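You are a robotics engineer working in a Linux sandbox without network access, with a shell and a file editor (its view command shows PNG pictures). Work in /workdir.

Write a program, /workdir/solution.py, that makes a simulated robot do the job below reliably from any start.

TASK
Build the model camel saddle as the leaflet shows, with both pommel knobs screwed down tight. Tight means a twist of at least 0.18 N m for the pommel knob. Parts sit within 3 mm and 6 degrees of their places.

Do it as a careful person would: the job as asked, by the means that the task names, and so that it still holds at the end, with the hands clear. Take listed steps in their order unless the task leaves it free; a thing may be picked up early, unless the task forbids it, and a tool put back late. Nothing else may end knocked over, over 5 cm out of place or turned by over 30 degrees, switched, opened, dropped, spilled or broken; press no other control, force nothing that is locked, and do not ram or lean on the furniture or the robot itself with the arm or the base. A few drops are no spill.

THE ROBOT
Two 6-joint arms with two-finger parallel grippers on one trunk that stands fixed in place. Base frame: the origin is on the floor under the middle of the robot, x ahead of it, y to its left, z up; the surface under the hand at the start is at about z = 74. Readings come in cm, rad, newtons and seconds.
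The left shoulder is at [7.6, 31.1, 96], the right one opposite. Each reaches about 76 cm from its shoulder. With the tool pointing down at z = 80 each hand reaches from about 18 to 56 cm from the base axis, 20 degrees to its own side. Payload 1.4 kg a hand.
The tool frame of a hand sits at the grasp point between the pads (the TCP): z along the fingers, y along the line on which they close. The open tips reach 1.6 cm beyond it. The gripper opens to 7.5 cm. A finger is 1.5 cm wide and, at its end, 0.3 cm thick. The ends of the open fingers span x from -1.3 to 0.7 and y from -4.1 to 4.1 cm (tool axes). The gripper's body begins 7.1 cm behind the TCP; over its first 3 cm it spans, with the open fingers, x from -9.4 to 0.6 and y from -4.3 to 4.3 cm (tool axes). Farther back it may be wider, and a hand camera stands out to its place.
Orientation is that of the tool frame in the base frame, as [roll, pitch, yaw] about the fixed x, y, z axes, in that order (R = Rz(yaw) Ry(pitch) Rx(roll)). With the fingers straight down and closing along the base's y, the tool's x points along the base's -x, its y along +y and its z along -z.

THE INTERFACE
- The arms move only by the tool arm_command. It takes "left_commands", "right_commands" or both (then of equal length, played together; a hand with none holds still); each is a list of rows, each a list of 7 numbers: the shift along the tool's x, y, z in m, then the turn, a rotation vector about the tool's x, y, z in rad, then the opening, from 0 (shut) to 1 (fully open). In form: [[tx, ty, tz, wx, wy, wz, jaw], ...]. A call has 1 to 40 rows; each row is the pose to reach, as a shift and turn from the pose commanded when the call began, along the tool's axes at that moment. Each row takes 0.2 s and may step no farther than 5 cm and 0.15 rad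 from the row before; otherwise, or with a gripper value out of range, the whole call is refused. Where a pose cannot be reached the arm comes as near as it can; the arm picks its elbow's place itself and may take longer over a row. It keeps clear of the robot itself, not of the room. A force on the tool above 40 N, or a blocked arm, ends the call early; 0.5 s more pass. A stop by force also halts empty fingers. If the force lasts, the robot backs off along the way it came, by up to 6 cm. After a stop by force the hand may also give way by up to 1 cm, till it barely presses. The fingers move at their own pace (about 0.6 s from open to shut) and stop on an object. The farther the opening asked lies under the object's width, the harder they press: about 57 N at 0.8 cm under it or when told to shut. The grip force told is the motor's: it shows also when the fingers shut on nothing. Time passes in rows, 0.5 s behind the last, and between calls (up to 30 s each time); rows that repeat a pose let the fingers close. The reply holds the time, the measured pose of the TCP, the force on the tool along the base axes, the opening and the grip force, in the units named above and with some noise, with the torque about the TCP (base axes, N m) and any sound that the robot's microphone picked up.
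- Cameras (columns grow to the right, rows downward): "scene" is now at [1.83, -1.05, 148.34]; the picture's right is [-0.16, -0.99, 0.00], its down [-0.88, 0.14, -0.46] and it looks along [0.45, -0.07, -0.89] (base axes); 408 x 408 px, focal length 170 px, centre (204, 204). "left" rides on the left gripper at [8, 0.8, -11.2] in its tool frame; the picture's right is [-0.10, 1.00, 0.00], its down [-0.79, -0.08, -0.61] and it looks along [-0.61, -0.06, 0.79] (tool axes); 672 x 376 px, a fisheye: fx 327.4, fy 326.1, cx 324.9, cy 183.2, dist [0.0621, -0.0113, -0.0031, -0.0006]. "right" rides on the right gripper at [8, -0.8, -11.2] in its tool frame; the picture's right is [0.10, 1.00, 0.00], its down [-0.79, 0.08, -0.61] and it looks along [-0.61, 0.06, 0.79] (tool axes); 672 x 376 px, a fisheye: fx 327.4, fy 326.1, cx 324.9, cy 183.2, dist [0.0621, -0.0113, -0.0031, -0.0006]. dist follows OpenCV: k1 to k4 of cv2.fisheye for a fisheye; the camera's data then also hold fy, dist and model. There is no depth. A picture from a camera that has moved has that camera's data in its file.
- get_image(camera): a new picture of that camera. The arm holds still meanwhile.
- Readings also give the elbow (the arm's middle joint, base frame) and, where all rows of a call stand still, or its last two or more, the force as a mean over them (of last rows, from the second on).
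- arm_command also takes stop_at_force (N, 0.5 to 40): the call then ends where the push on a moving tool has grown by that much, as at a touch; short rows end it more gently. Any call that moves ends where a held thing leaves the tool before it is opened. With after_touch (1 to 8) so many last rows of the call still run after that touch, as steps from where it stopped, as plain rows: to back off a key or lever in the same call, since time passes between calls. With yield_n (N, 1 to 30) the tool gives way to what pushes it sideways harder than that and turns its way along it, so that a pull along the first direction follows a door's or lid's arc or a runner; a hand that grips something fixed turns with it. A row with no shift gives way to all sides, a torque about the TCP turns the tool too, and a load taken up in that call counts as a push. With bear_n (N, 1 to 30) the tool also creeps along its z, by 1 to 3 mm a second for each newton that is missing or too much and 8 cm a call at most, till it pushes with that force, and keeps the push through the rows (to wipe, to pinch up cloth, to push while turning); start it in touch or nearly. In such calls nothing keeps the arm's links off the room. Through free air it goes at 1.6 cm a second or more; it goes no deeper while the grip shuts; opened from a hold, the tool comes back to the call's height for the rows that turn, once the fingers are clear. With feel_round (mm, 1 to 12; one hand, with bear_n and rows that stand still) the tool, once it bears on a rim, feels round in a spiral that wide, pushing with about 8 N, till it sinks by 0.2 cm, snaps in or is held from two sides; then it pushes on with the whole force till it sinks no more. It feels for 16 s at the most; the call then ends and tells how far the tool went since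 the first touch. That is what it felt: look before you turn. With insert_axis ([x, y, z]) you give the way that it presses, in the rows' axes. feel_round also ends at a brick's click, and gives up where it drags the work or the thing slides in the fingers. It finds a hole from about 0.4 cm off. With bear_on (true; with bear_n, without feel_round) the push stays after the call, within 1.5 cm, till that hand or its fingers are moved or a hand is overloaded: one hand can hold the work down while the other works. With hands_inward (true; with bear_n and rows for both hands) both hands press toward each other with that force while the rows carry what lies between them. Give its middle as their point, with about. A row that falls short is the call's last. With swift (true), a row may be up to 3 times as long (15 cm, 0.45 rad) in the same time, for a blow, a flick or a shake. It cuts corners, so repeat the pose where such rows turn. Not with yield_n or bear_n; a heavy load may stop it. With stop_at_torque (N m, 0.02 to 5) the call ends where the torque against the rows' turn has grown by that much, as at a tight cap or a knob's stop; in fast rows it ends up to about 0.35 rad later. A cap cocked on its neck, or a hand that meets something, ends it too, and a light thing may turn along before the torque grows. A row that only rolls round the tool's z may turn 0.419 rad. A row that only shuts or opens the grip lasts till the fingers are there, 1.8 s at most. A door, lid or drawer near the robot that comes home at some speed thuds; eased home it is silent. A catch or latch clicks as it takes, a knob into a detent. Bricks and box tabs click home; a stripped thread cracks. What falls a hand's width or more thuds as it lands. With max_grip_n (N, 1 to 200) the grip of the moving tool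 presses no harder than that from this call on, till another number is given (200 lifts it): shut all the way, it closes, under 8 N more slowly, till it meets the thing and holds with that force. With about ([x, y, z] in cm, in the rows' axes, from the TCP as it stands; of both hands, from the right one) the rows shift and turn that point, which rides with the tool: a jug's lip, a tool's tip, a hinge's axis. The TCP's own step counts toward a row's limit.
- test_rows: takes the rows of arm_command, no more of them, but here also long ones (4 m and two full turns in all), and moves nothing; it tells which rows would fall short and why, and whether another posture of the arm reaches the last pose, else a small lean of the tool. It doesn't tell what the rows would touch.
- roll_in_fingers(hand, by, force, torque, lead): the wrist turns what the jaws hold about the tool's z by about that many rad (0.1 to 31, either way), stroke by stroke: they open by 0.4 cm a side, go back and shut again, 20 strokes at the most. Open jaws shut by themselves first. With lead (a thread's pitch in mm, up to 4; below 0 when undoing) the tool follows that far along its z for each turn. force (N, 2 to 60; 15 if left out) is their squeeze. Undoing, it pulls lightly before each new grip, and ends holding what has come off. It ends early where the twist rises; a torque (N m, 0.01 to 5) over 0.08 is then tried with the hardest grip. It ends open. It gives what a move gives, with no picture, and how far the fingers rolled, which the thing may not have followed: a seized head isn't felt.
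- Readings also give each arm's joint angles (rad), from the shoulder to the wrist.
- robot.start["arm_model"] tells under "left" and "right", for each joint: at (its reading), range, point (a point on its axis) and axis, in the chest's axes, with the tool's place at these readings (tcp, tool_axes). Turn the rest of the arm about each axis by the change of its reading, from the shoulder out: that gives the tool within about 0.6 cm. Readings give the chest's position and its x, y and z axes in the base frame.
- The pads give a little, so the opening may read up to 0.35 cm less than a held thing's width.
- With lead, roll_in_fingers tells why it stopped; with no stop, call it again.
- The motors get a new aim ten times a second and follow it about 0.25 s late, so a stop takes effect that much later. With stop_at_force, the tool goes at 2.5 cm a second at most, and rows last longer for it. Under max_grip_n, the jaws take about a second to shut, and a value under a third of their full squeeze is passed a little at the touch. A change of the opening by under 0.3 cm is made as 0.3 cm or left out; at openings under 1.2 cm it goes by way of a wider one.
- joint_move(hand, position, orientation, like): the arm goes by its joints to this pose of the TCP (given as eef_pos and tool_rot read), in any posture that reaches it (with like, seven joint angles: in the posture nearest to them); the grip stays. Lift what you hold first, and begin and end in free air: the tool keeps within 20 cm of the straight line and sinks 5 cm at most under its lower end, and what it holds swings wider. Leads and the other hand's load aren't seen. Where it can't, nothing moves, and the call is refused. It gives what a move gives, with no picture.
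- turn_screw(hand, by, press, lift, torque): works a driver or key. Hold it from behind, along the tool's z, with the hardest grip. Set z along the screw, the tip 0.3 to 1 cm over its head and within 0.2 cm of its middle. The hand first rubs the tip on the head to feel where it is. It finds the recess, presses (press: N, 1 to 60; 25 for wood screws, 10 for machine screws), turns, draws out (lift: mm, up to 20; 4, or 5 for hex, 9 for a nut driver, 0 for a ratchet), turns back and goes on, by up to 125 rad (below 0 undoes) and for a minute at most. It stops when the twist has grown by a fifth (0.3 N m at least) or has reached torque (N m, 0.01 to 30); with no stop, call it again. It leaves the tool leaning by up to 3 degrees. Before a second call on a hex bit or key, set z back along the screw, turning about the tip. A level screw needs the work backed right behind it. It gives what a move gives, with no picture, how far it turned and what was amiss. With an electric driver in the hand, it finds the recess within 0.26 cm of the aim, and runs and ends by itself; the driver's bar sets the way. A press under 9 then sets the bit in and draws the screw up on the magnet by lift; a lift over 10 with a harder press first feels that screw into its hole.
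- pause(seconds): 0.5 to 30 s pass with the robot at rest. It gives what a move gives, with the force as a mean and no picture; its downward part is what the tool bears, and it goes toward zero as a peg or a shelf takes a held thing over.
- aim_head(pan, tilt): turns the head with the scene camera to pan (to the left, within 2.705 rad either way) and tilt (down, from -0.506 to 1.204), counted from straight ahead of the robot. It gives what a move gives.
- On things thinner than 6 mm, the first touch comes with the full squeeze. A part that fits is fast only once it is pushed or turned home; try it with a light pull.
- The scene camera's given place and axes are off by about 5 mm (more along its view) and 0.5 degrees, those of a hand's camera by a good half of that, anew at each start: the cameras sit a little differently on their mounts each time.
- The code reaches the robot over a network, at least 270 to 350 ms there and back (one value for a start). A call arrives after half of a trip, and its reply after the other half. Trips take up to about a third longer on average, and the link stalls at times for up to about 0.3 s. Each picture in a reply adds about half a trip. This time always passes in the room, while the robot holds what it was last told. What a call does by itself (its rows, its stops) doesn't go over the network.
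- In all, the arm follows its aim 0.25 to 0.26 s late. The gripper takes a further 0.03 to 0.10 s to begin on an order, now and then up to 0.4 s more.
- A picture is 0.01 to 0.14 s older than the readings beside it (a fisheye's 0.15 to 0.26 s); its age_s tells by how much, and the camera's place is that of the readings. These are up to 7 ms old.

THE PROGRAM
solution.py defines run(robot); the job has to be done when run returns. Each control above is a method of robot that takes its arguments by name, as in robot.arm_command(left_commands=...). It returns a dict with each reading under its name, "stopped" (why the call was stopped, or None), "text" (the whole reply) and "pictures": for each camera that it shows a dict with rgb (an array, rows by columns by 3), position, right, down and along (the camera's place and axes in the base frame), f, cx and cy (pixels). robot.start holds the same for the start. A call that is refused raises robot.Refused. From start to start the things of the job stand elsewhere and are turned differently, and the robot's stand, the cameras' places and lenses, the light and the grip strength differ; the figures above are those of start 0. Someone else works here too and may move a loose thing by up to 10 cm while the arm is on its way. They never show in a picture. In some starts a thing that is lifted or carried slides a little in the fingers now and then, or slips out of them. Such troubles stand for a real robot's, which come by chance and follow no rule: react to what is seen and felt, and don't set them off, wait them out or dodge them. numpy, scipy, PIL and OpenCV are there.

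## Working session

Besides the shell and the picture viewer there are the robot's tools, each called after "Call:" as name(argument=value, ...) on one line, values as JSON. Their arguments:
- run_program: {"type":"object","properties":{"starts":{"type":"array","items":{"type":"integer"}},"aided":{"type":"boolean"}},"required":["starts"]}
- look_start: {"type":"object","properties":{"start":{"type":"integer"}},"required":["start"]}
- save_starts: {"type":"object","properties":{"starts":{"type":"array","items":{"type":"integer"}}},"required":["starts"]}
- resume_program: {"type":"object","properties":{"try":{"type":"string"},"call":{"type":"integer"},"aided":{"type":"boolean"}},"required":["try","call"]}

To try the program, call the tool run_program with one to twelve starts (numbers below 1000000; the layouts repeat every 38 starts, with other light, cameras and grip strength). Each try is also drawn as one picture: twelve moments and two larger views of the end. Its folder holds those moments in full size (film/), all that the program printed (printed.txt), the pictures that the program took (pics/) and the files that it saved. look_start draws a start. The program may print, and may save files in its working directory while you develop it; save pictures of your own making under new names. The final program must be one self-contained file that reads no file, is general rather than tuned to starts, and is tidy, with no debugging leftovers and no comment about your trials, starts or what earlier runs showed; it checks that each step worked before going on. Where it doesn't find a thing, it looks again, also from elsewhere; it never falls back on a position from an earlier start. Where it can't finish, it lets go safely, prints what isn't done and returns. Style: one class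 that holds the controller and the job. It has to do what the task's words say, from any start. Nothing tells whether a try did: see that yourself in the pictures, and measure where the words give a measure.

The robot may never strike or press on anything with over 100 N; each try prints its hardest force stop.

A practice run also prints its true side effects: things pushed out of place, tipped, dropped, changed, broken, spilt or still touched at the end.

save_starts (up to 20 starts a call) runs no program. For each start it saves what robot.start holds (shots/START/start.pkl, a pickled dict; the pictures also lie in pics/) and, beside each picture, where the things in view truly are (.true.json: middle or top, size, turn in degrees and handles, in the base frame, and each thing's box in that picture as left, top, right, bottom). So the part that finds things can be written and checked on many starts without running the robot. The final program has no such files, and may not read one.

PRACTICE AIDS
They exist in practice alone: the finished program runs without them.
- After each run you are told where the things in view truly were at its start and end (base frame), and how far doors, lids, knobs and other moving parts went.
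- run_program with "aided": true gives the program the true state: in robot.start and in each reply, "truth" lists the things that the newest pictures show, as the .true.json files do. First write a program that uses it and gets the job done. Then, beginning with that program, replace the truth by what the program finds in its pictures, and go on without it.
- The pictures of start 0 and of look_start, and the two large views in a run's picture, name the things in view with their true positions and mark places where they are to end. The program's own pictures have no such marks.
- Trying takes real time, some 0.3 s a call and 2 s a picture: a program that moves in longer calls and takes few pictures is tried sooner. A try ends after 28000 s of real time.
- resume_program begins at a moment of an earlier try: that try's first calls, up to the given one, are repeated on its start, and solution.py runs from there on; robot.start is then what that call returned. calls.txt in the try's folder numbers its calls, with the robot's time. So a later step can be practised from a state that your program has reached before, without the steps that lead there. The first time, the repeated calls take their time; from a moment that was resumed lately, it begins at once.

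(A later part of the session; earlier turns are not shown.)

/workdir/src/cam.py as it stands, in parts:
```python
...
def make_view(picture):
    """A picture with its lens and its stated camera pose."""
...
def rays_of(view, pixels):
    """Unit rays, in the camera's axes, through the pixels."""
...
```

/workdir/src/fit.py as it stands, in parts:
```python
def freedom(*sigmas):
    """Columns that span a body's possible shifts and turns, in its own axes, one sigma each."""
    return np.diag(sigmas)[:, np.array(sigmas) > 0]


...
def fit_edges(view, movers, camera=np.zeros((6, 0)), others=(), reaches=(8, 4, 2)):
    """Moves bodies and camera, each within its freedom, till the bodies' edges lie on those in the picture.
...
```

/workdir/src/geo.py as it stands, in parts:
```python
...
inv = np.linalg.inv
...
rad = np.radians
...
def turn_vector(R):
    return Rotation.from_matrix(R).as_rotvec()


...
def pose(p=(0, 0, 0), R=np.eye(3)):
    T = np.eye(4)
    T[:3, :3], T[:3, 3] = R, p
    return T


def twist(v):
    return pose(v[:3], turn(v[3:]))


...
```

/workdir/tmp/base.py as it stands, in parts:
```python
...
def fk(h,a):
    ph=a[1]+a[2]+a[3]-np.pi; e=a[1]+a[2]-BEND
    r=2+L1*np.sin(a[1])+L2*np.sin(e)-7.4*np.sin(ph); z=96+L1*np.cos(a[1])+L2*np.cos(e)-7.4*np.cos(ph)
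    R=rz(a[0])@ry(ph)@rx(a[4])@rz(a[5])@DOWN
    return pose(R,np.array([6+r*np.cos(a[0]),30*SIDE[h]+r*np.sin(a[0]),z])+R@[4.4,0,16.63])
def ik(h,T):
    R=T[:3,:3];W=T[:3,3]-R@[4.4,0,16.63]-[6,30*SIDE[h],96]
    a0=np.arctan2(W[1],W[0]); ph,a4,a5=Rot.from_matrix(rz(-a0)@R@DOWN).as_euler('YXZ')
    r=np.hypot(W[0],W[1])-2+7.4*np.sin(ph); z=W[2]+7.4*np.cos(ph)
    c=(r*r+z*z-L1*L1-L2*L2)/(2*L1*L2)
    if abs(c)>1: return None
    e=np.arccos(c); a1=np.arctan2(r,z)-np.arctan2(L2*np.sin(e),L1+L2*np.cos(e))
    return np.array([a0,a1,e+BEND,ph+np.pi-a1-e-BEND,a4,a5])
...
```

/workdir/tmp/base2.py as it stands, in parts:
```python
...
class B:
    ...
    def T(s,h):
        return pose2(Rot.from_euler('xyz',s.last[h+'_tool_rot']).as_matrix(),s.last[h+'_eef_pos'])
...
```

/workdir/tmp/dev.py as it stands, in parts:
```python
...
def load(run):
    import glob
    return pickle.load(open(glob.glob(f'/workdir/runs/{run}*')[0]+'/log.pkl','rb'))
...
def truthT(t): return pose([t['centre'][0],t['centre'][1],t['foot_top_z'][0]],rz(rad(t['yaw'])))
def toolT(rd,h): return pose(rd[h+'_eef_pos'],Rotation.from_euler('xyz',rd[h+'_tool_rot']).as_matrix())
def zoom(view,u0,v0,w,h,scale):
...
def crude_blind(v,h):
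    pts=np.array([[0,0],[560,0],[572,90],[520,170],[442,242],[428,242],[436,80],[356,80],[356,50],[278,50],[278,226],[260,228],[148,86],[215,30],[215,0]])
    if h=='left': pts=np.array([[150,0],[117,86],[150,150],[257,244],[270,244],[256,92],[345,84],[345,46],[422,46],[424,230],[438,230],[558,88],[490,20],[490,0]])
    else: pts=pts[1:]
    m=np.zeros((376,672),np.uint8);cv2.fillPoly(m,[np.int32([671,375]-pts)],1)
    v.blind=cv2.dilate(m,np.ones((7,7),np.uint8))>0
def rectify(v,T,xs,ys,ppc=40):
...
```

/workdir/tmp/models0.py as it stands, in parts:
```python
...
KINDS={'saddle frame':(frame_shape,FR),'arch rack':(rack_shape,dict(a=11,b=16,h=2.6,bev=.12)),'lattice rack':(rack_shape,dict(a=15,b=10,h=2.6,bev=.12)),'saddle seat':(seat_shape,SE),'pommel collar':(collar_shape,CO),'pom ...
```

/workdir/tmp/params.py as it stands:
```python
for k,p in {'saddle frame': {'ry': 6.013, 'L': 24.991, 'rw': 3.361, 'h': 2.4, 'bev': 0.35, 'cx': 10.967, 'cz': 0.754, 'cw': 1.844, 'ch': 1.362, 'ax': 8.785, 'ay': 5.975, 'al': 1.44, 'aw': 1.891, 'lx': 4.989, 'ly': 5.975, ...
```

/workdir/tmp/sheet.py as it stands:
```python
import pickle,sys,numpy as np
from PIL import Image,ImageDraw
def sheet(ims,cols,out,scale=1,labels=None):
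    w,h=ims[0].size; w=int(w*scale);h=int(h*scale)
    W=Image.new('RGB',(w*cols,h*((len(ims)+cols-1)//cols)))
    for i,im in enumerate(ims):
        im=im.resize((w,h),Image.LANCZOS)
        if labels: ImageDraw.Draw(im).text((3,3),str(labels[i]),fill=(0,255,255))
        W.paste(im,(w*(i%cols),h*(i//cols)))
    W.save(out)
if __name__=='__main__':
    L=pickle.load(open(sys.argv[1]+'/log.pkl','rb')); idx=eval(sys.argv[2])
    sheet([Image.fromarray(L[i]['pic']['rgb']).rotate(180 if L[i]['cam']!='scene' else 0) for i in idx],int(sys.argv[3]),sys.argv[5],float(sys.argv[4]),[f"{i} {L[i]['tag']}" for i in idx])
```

```bash
cd /workdir; grep -n -A14 "fit" runs/006*/printed.txt | head -20 | cut -c1-150; python3 -c "
import pickle
L=pickle.load(open('runs/006_start0/log.pkl','rb'));print([(i,l['tag']) for i,l in enumerate(L) if i>43])"; python3 tmp/sheet.py runs/006_start0 "[0,3,46,47,50,51,52,53,54,60,63,64,65,66,67]" 3 0.95 tmp/a.png
```

```text
51:  fit 0.77867620178829
52-  off [-0.18  0.2  -0.2   0.03 -0.02 -0.02]
53-right move [ 48.28 -23.9   85.8 ] err [-0.05  0.16  0.08] [ 0.08 -0.18  0.29] None [-0.9, -0.3, -1.1] 7.49 106.6 []
54:  fit 0.7530469821189818
55-  off [-0.05 -0.02  0.11 -0.   -0.   -0.01]
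56-right move [ 48.27 -23.94  85.92] err [0.04 0.17 0.08] [ 0.24 -0.28  0.53] None [-1.3, -0.4, -0.7] 7.49 109.0 []
57-right move [ 48.27 -23.94  81.92] err [-0.03  0.18  0.29] [ 0.06 -0.26  0.3 ] None [0.9, -0.5, -0.4] 3.8 110.8 []
58-right move [ 48.27 -23.94  81.92] err [-0.04  0.07  0.19] [ 0.13 -0.1   0.12] None [-1.0, 0.1, -0.9] 1.22 113.6 []
59-right move [ 48.27 -23.94  83.92] err [-0.05  0.06 -0.65] [-0.09  0.67  0.1 ] None [0.8, -0.5, -0.9] 1.22 116.2 []
60-right move [ 48.27 -23.94  89.92] err [ 0.03  0.02 -0.52] [-0.05  0.43  0.11] None [0.2, 0.5, -2.1] 1.22 118.2 []
61-right move [32. -9. 90.] err [-0.03 -0.06 -0.22] [-0.38  0.17  0.02] None [0.1, 0.8, 0.3] 1.22 122.1 []
62-0.9713146272857744
63-left move [32.    2.1  93.11] err [0.   0.31 0.14] [0.11 0.36 0.65] None [-0.1, -0.9, 1.9] 7.49 126.4 []
64-0.7580703002176583
65-left move [30.7  -0.62 90.2 ] err [ 0.   -0.01 -0.01] [0.17 0.19 0.  ] None [3.7, -0.9, 0.5] 7.49 128.6 []
66-0.9259436306642255
67-left move [ 29.69   5.09 101.75] err [-0.01  0.03 -0.11] [0.2  0.02 0.12] None [-0.6, -0.8, -0.5] 7.49 131.1 []
68-right move [ 32. -14.  90.] err [-0.12 -0.02 -0.21] [-0.21  0.57  0.03] None [-1.0, -0.5, -0.5] 1.22 133.7 []
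--
77:  fit 0.7917653043499923
[(44, 'prelat'), (45, 'prelat'), (46, 'atlat'), (47, 'griplat'), (48, 'liftlat'), (49, 'liftlat'), (50, 'heldlat'), (51, 'sidelat'), (52, 'sidelat'), (53, 'sidelat'), (54, 'sidelat'), (55, 'sidelat'), (56, 'sidelat'), (57, 'prearch'), (58, 'prearch'), (59, 'atarch'), (60, 'griparch'), (61, 'liftarch'), (62, 'liftarch'), (63, 'heldarch'), (64, 'sidearch'), (65, 'sidearch'), (66, 'sidearch'), (67, 'sidearch')]
```

View /workdir/tmp/a.png

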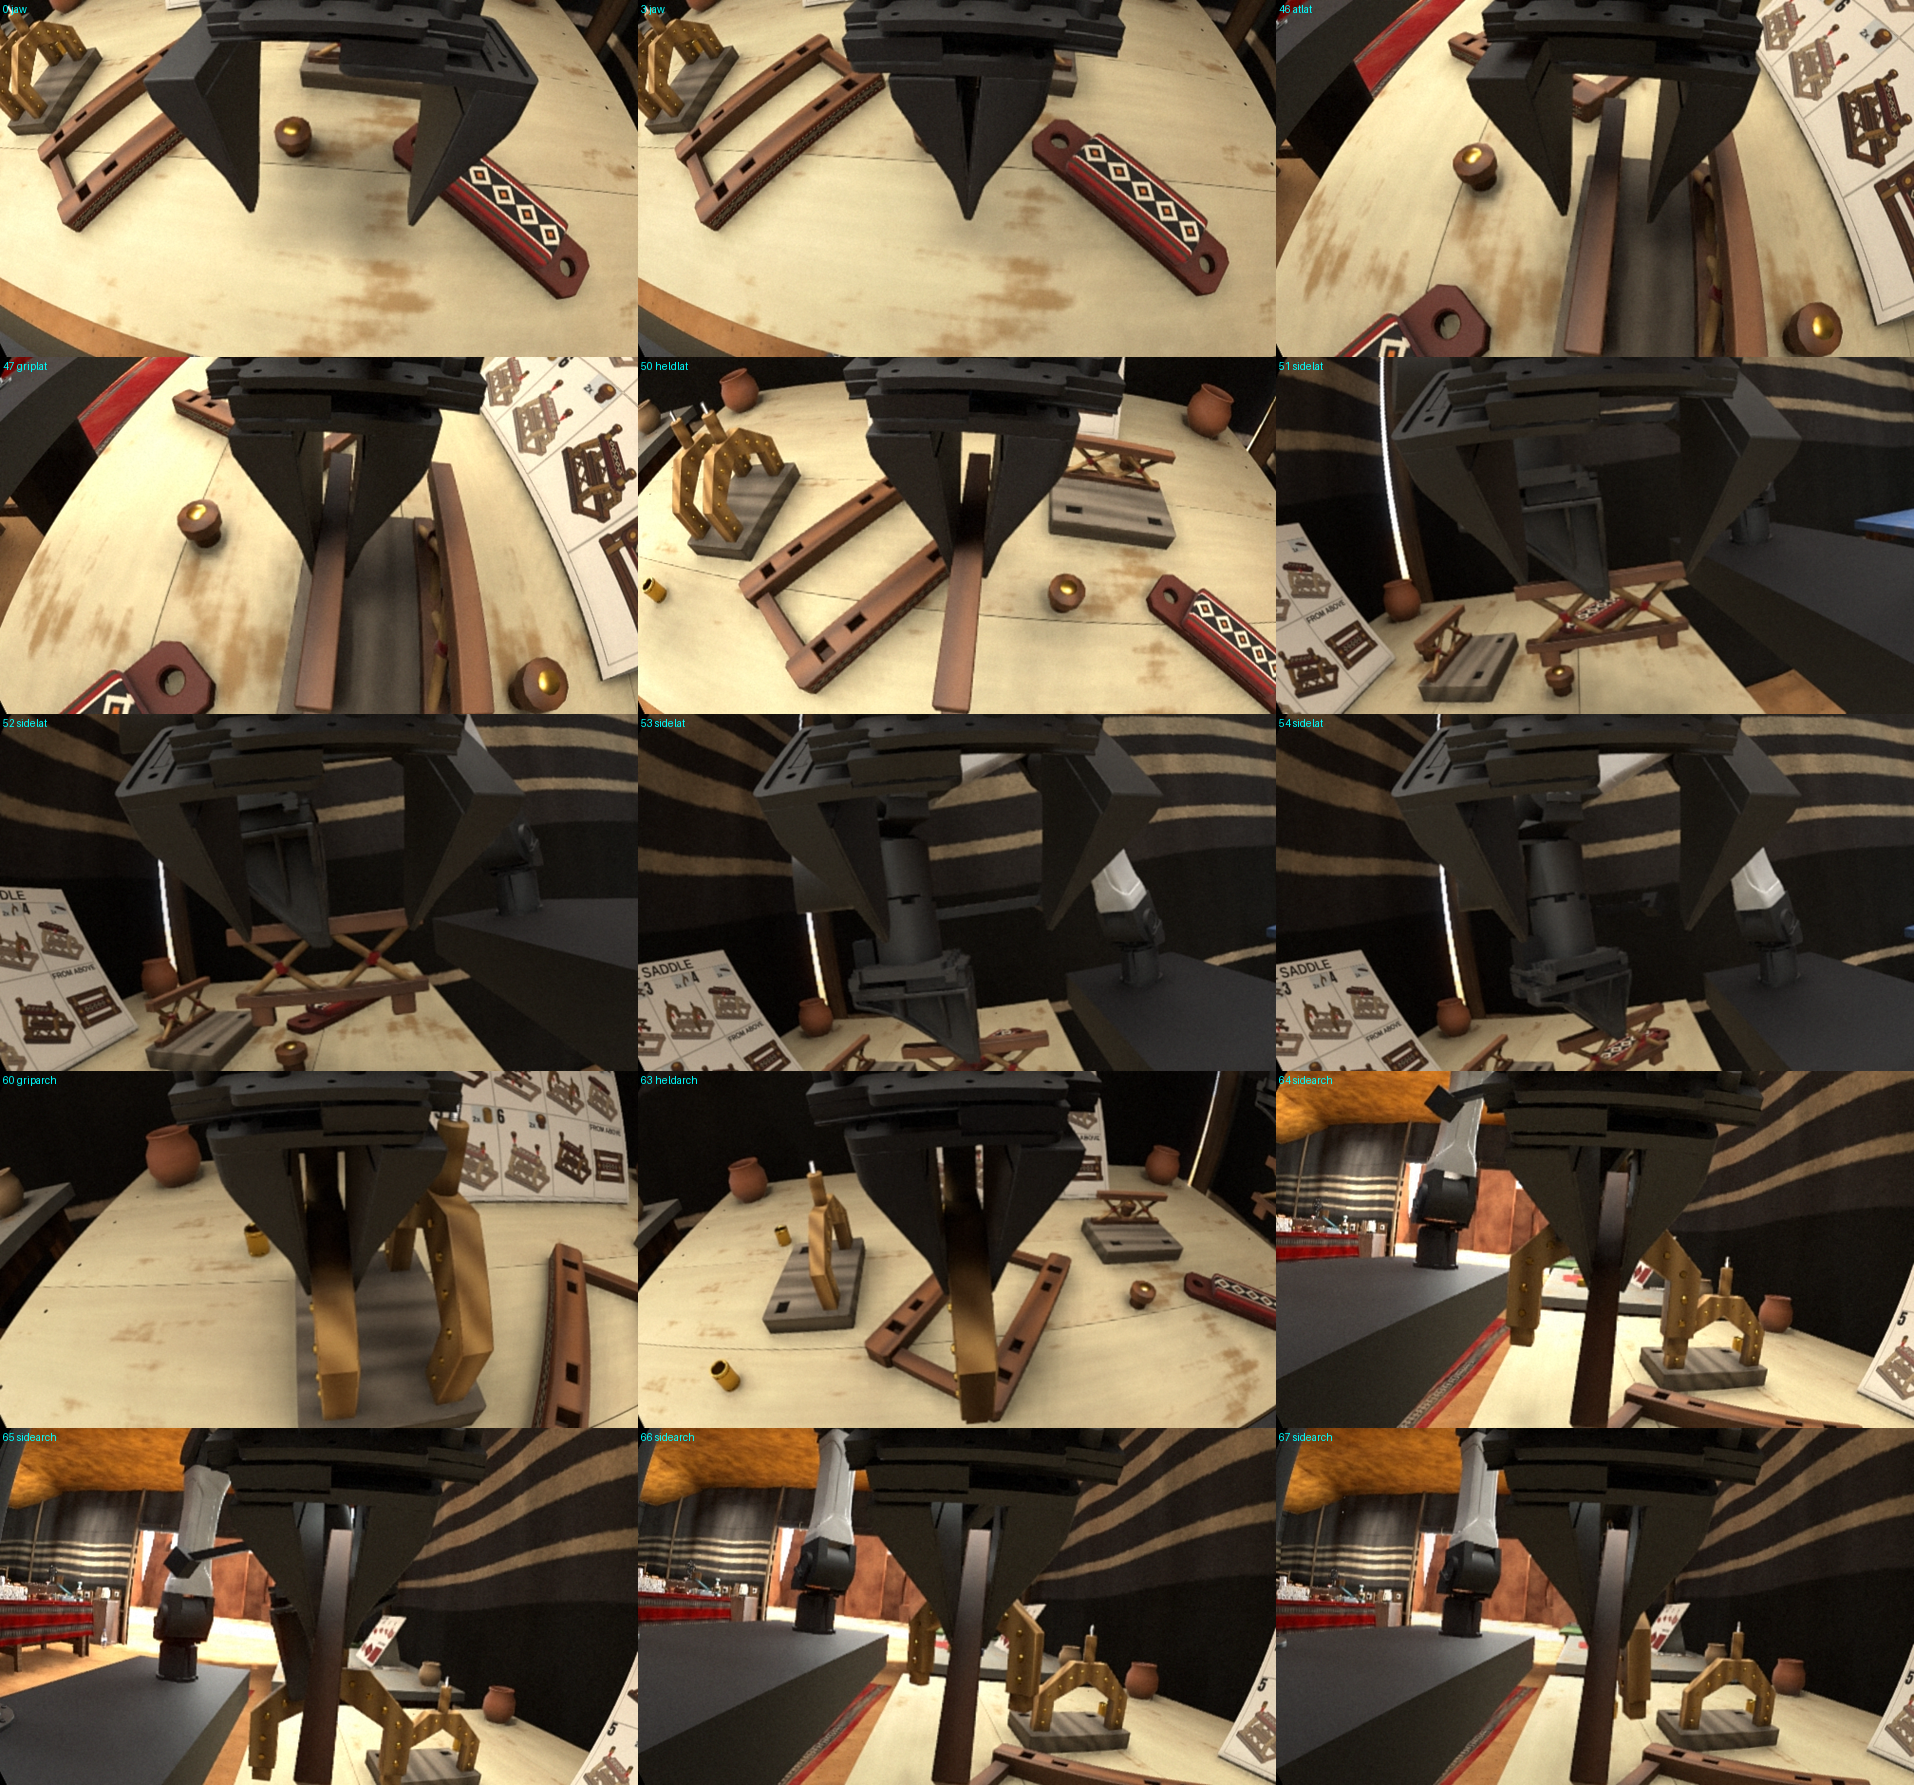

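```bash
cd /workdir; cat > tmp/t.py <<'E'
exec(open('tmp/dev.py').read());exec(open('tmp/models0.py').read());exec(open('tmp/params.py').read())
ns={};exec(open('tmp/base.py').read(),ns);fk,ik=ns['fk'],ns['ik']
M={k:f(p) for k,(f,p) in KINDS.items()}
L=load('006');h='right';prev=None
for i in range(8,44):
    v=make_view(L[i]['pic']);crude_blind(v,h);Tr=toolT(L[i]['rd'],h);mount=inv(Tr)@v.T
    v.T=fk(h,ik(h,Tr)+rad([0,-1.7,2.5,-2.6,.6,1]))@mount if prev is None else Tr@prev@mount
    mv=[(M[t['name']],truthT(t),freedom(.001,.001,0,0,0,.0001)) for t in L[i]['truth'] if t['name'] in('saddle frame',)]
    r=fit_edges(v,mv,freedom(1,1,1,.05,.05,.05),reaches=(14,8,4,2,2));A=r.camera@inv(mount);prev=inv(Tr)@A
    if i==8: A0,R0=A,Tr
    print(L[i]['tag'].ljust(11),'read',Tr[:3,3]-R0[:3,3],np.degrees(turn_vector(Tr[:3,:3]@R0[:3,:3].T)),'true-read',(A-A0-Tr+R0)[:3,3],np.degrees(turn_vector(A[:3,:3]@A0[:3,:3].T)-turn_vector(Tr[:3,:3]@R0[:3,:3].T)))
print(np.sqrt(np.diag(r.spreads[-1])))
ims=[zoom(make_view(L[i]['pic']),u,w,90,70,7).rotate(180) for i,u,w in((52,205,40),(52,355,35),(65,350,0),(64,370,70))]
sheet(ims,2,'tmp/a.png')
E
python3 tmp/t.py
```

```text
hys 0 0     read [0. 0. 0.] [0. 0. 0.] true-read [0. 0. 0.] [0. 0. 0.]
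hys 0 0.2   read [ 0.16  0.09 -0.07] [-0.01  0.06  0.  ] true-read [-0.07  0.07  0.02] [-0.02  0.    0.04]
hys 0 0.4   read [ 0.35  0.16 -0.03] [ 0.   -0.   -0.11] true-read [-0.1   0.15  0.  ] [-0.06 -0.02  0.12]
hys 0 0.8   read [ 0.61  0.18 -0.12] [-0.12  0.04 -0.11] true-read [-0.09  0.1   0.02] [-0.08  0.03  0.15]
hys 0 2     read [ 1.85  0.16 -0.05] [ 0.01 -0.06 -0.23] true-read [-0.07  0.1  -0.  ] [-0.1  -0.    0.09]
hys 0 0.8   read [ 0.72 -0.2  -0.55] [-0.88  0.95 -0.11] true-read [ 0.08 -0.03 -0.05] [-0.09  0.07 -0.06]
hys 0 0.4   read [ 0.32 -0.11 -0.41] [-0.78  0.73  0.  ] true-read [ 0.03 -0.04 -0.05] [-0.1   0.04 -0.06]
hys 0 0.2   read [ 0.17 -0.11 -0.43] [-0.78  0.73  0.  ] true-read [ 0.05 -0.03 -0.06] [-0.13  0.05 -0.05]
hys 0 0     read [-0.06 -0.12 -0.49] [-0.78  0.73  0.  ] true-read [ 0.03 -0.02 -0.06] [-0.09  0.05 -0.05]
hys 0 -0.4  read [-0.44 -0.03 -0.4 ] [-0.78  0.73  0.  ] true-read [ 0.03 -0.01 -0.07] [-0.11  0.04 -0.08]
hys 0 -2    read [-2.05 -0.04 -0.39] [-0.71  0.63  0.  ] true-read [ 0.01  0.04 -0.04] [-0.18  0.09 -0.05]
hys 0 -0.4  read [-0.5   0.25 -0.01] [ 0.13 -0.09 -0.11] true-read [-0.15  0.15  0.04] [-0.11  0.09  0.16]
hys 1 0     read [-0.16  0.2  -0.14] [-0.12  0.04 -0.11] true-read [-0.13  0.12 -0.  ] [-0.03  0.03  0.15]
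hys 1 0.2   read [-0.11  0.36 -0.13] [-0.01  0.06 -0.11] true-read [-0.06  0.1   0.03] [-0.08  0.07  0.08]
hys 1 0.4   read [-0.02  0.53 -0.08] [ 0.01 -0.06 -0.  ] true-read [-0.01  0.05  0.05] [-0.09  0.09  0.03]
hys 1 0.8   read [ 0.08  0.88 -0.11] [ 0.01 -0.06 -0.11] true-read [ 0.07 -0.01  0.03] [-0.12  0.14 -0.11]
hys 1 2     read [-0.03  2.1  -0.2 ] [ 0.01 -0.06 -0.  ] true-read [0.05 0.03 0.03] [-0.18  0.16 -0.1 ]
hys 1 0.8   read [-0.37  0.85 -0.62] [-0.88  0.95 -0.11] true-read [-0.13  0.13  0.04] [-0.25  0.26  0.21]
hys 1 0.4   read [-0.26  0.5  -0.41] [-0.72  0.74 -0.23] true-read [-0.12  0.14  0.01] [-0.18  0.18  0.17]
hys 1 0.2   read [-0.23  0.34 -0.43] [-0.72  0.74 -0.11] true-read [-0.12  0.11 -0.02] [-0.14  0.11  0.17]
hys 1 0     read [-0.27  0.13 -0.47] [-0.72  0.74 -0.11] true-read [-0.11  0.13 -0.04] [-0.12  0.12  0.22]
hys 1 -0.4  read [-0.25 -0.27 -0.49] [-0.72  0.74 -0.11] true-read [-0.14  0.13 -0.05] [-0.08  0.05  0.19]
hys 1 -2    read [-0.29 -1.93 -0.45] [-0.72  0.74 -0.11] true-read [-0.1   0.1  -0.06] [-0.1   0.02  0.23]
hys 1 -0.4  read [ 0.08 -0.36 -0.08] [ 0.03 -0.17 -0.11] true-read [ 0.06 -0.03 -0.  ] [ 0.01  0.01 -0.08]
hys 2 0     read [ 0.05  0.02 -0.09] [-0.01  0.06  0.  ] true-read [ 0.03  0.   -0.05] [-0.04 -0.09 -0.14]
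hys 2 0.2   read [ 0.04 -0.01  0.05] [-0.08  0.1   0.  ] true-read [ 0.   -0.02 -0.05] [-0.04 -0.09 -0.13]
hys 2 0.4   read [0.04 0.01 0.18] [-0.08  0.1   0.  ] true-read [ 0.02 -0.01 -0.07] [-0.01 -0.09 -0.15]
hys 2 0.8   read [0.   0.04 0.49] [-0.27  0.19  0.  ] true-read [ 0.01  0.01 -0.06] [-0.08 -0.07 -0.12]
hys 2 2     read [-0.02 -0.02  1.38] [-0.5   0.49  0.  ] true-read [ 0.02 -0.01 -0.03] [-0.09  0.05 -0.11]
hys 2 0.8   read [-0.05  0.01  0.62] [-0.34  0.29 -0.06] true-read [-0.01  0.01 -0.02] [-0.06 -0.04 -0.12]
hys 2 0.4   read [-0.05  0.01  0.37] [-0.23  0.31 -0.06] true-read [-0.02 -0.01 -0.03] [-0.1  -0.02 -0.07]
hys 2 0.2   read [-0.07  0.01  0.23] [-0.21  0.2  -0.06] true-read [ 0.01 -0.02 -0.02] [-0.1   0.02 -0.08]
hys 2 0     read [-0.05  0.04  0.06] [-0.21  0.2  -0.06] true-read [-0.01  0.   -0.01] [-0.07  0.05 -0.06]
hys 2 -0.4  read [-0.04 -0.03 -0.34] [-0.21  0.2  -0.11] true-read [-0.    0.01 -0.02] [-0.06  0.04 -0.03]
hys 2 -2    read [-0.02  0.05 -1.95] [-0.21  0.2  -0.11] true-read [ 0.02  0.   -0.05] [-0.06  0.   -0.01]
hys 2 -0.4  read [-0.09 -0.05 -1.15] [-0.72  0.74 -0.11] true-read [ 0.01  0.01 -0.07] [-0.   -0.05 -0.01]
[0.08 0.11 0.04 0.   0.   0.  ]
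```

View /workdir/tmp/a.png

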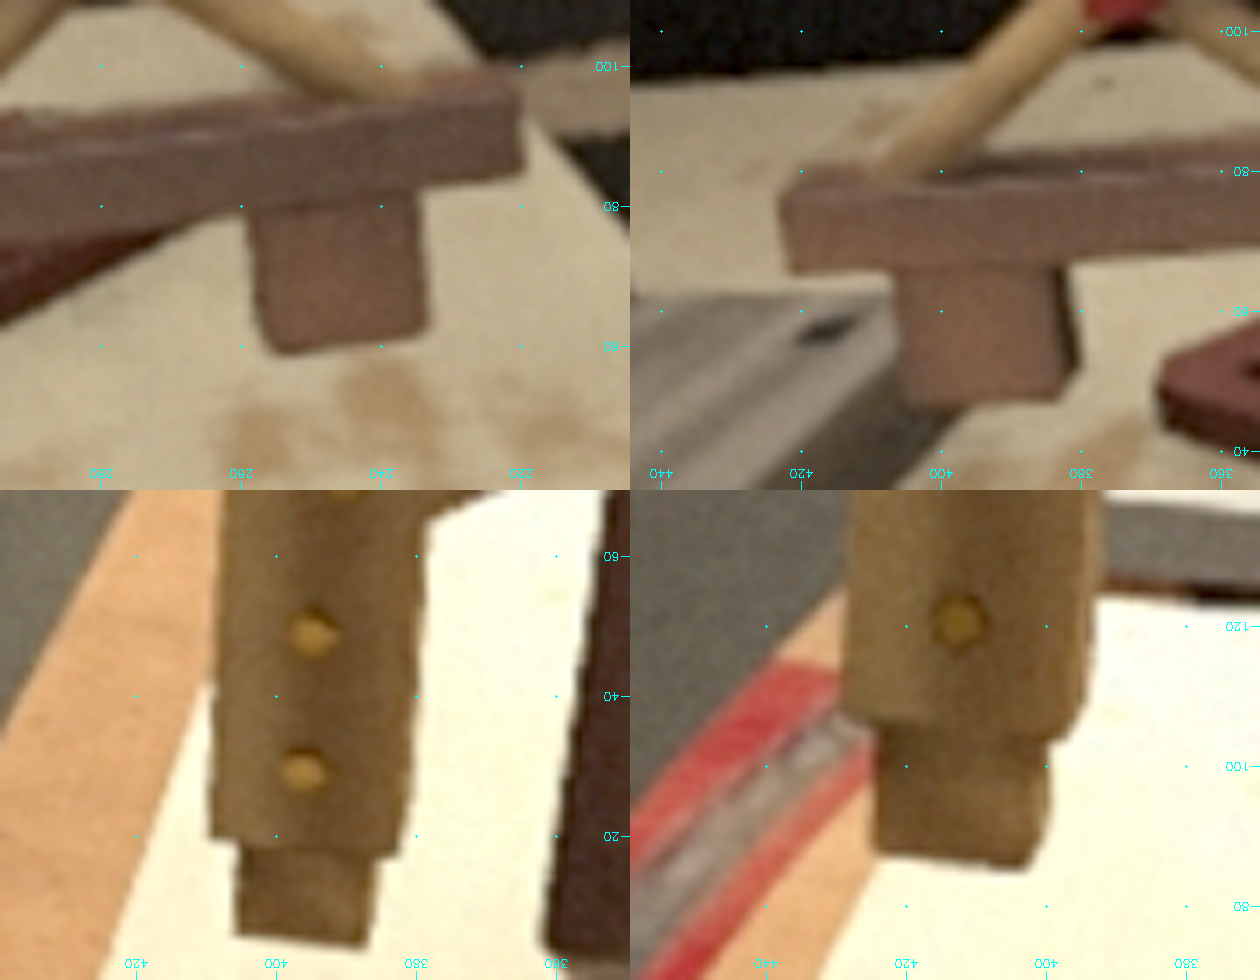

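```bash
cd /workdir
cat > tmp/t.py <<'E'
exec(open('tmp/dev.py').read())
L=load('006');print([L[i]['rd']['right_width'] for i in range(4)],[L[i]['rd']['left_width'] for i in range(4,8)])
a=zoom(make_view(L[0]['pic']),90,120,440,256,4);b=zoom(make_view(L[2]['pic']),90,120,440,256,4)
sheet([a,b],1,'tmp/a.png')
E
python3 tmp/t.py
```

```text
[7.49, 4.99, 2.5, 0.0] [7.49, 4.99, 2.5, 0.0]
```

View /workdir/tmp/a.png

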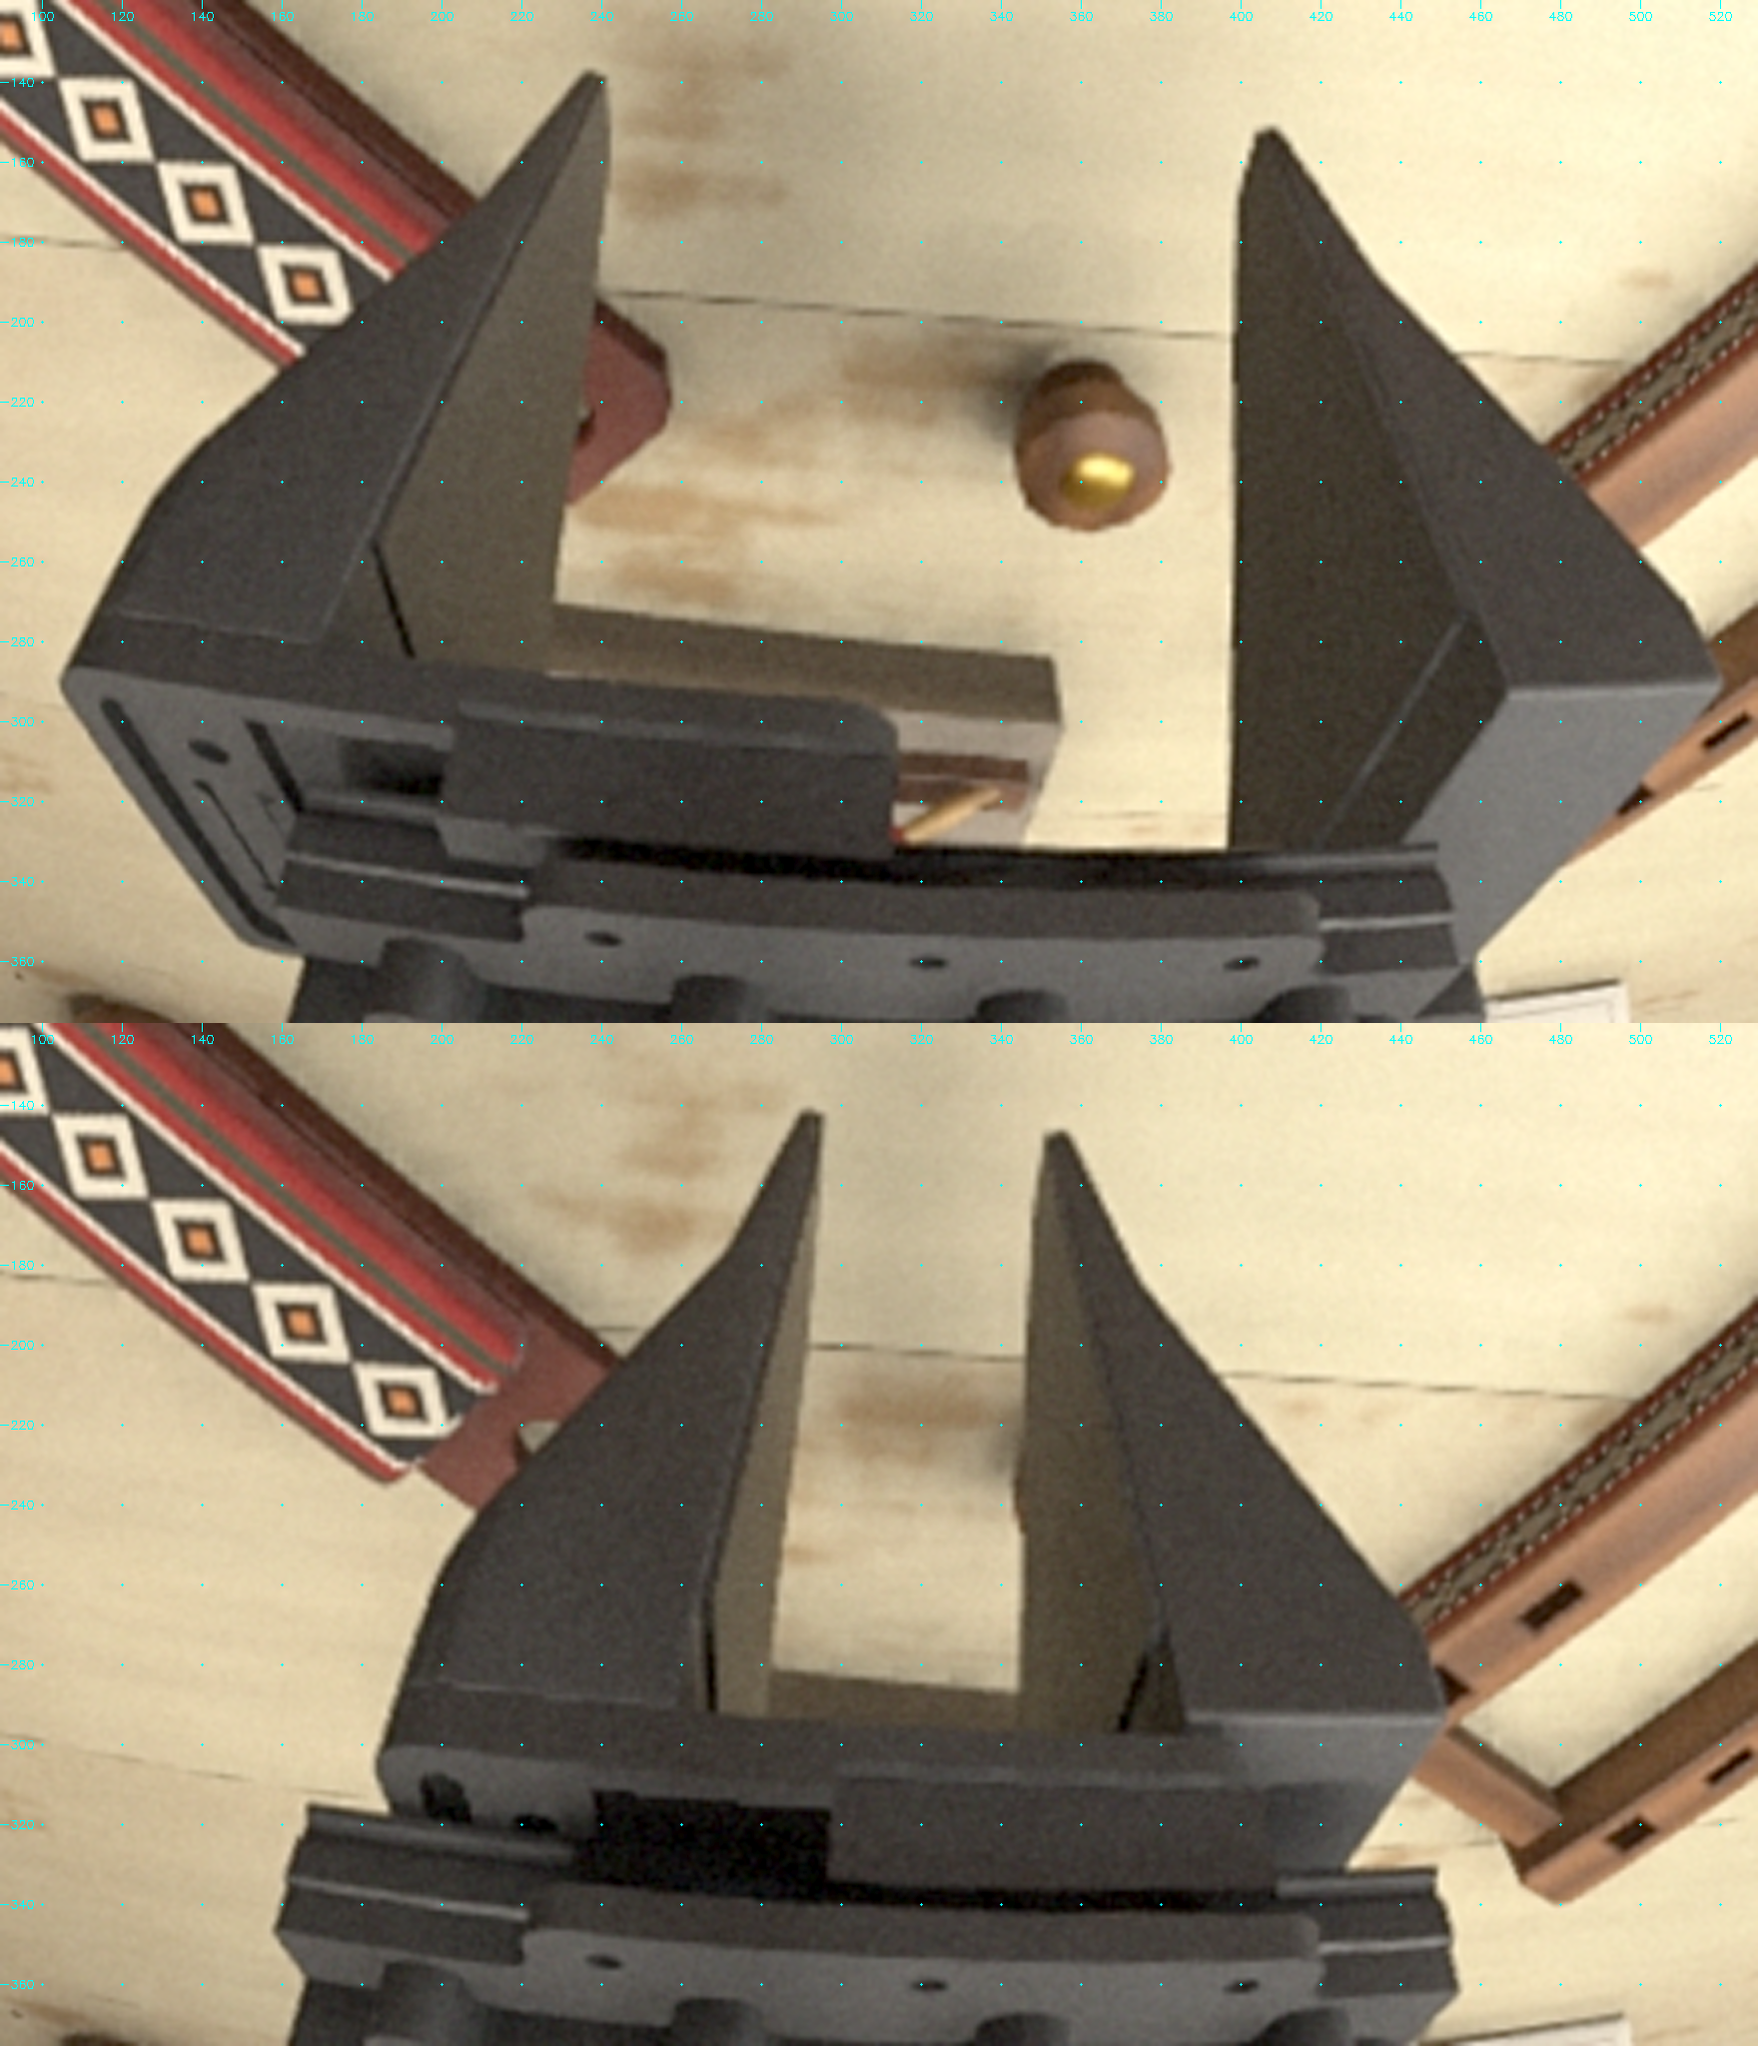

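```bash
cd /workdir; cat > tmp/t.py <<'E'
exec(open('tmp/dev.py').read())
L=load('006');v=make_view(L[0]['pic']);m=inv(toolT(L[0]['rd'],'right'))@v.T
def ray(X,Y): return m[:3,:3]@rays_of(v,[90+X/4-.5,120+(Y%1024)/4-.5])
o=m[:3,3]
for n,s,a,b in[('tip',-1,(592,70),(812,1112)),('tip',1,(1270,128),(1058,1133)),('kink',-1,(478,205),(728,1252)),('kink',1,(1385,285),(1145,1290)),('sh',-1,(165,485),(455,1555)),('sh',1,(1688,603),(1432,1640)),('bo',1,(1723,688),(1447,1712)),('bi',1,(1507,688),(1190,1714)),('bo',-1,(62,680),(378,1765)),('pad',-1,(378,540),(710,1620)),('pad',1,(1465,618),(1165,1630)),('tongue',-1,(897,740),(1290,1775))]:
    r1,r2=ray(*a),ray(*b);t=np.linalg.lstsq(np.c_[r1,-r2],[0,s*2.495,0],rcond=None)[0]
    p=o+t[0]*r1;print(n,s,p,'outward',s*p[1]-3.745)
for s,pts in((1,[(1255,140),(1241,200),(1235,400),(1228,840)]),(-1,[(606,85),(610,150),(590,330),(550,665)])):
    for a in pts:
        r=ray(*a);print(s,o+r*(s*3.745-o[1])/r[1])
# side view
v=make_view(L[53]['pic']);T=toolT(L[53]['rd'],'right')
v.T=v.T@twist([0,-.3,0,-.05,-.02,.03])
a=rectify(v,T@pose([0,2,0],np.array([[1,0,0],[0,0,1],[0,-1,0.]])),(-14,14),(-4,28),24)
v=make_view(L[65]['pic']);T=toolT(L[65]['rd'],'left')
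b=rectify(v,T@pose([0,0,0],np.array([[1,0,0],[0,0,1],[0,-1,0.]])),(-14,14),(-4,28),24)
a=Image.fromarray((255*(np.array(a)/255.)**.7).astype(np.uint8))
sheet([a,b],2,'tmp/a.png')
E
python3 tmp/t.py
```

```text
tip -1 [ 0.53 -4.11  1.41] outward 0.36777701720516287
tip 1 [0.49 3.65 1.45] outward -0.09440298999238994
kink -1 [ 0.41 -4.72 -1.11] outward 0.9700218303188128
kink 1 [ 0.45  4.31 -1.31] outward 0.5658232186586822
sh -1 [ 0.31 -6.33 -4.99] outward 2.582799259737299
sh 1 [ 0.21  6.28 -5.15] outward 2.530739467087928
bo 1 [ 0.47  6.01 -6.21] outward 2.2661960290806284
bi 1 [ 0.38  4.1  -6.07] outward 0.3550979952235185
bo -1 [ 0.23 -6.41 -6.86] outward 2.668973132259892
pad -1 [ 0.52 -4.29 -5.41] outward 0.5467014958098284
pad 1 [ 0.2   4.05 -5.27] outward 0.30399629015583773
tongue -1 [ 0.97 -0.48 -6.95] outward -3.263074423481065
1 [-0.09  3.75  2.12]
1 [-0.93  3.75  2.02]
1 [-2.63  3.75  0.16]
1 [-5.55  3.75 -4.23]
-1 [ 0.88 -3.75  0.53]
-1 [ 0.04 -3.75  0.55]
-1 [-1.3  -3.75 -0.9 ]
-1 [-3.23 -3.75 -3.87]
```

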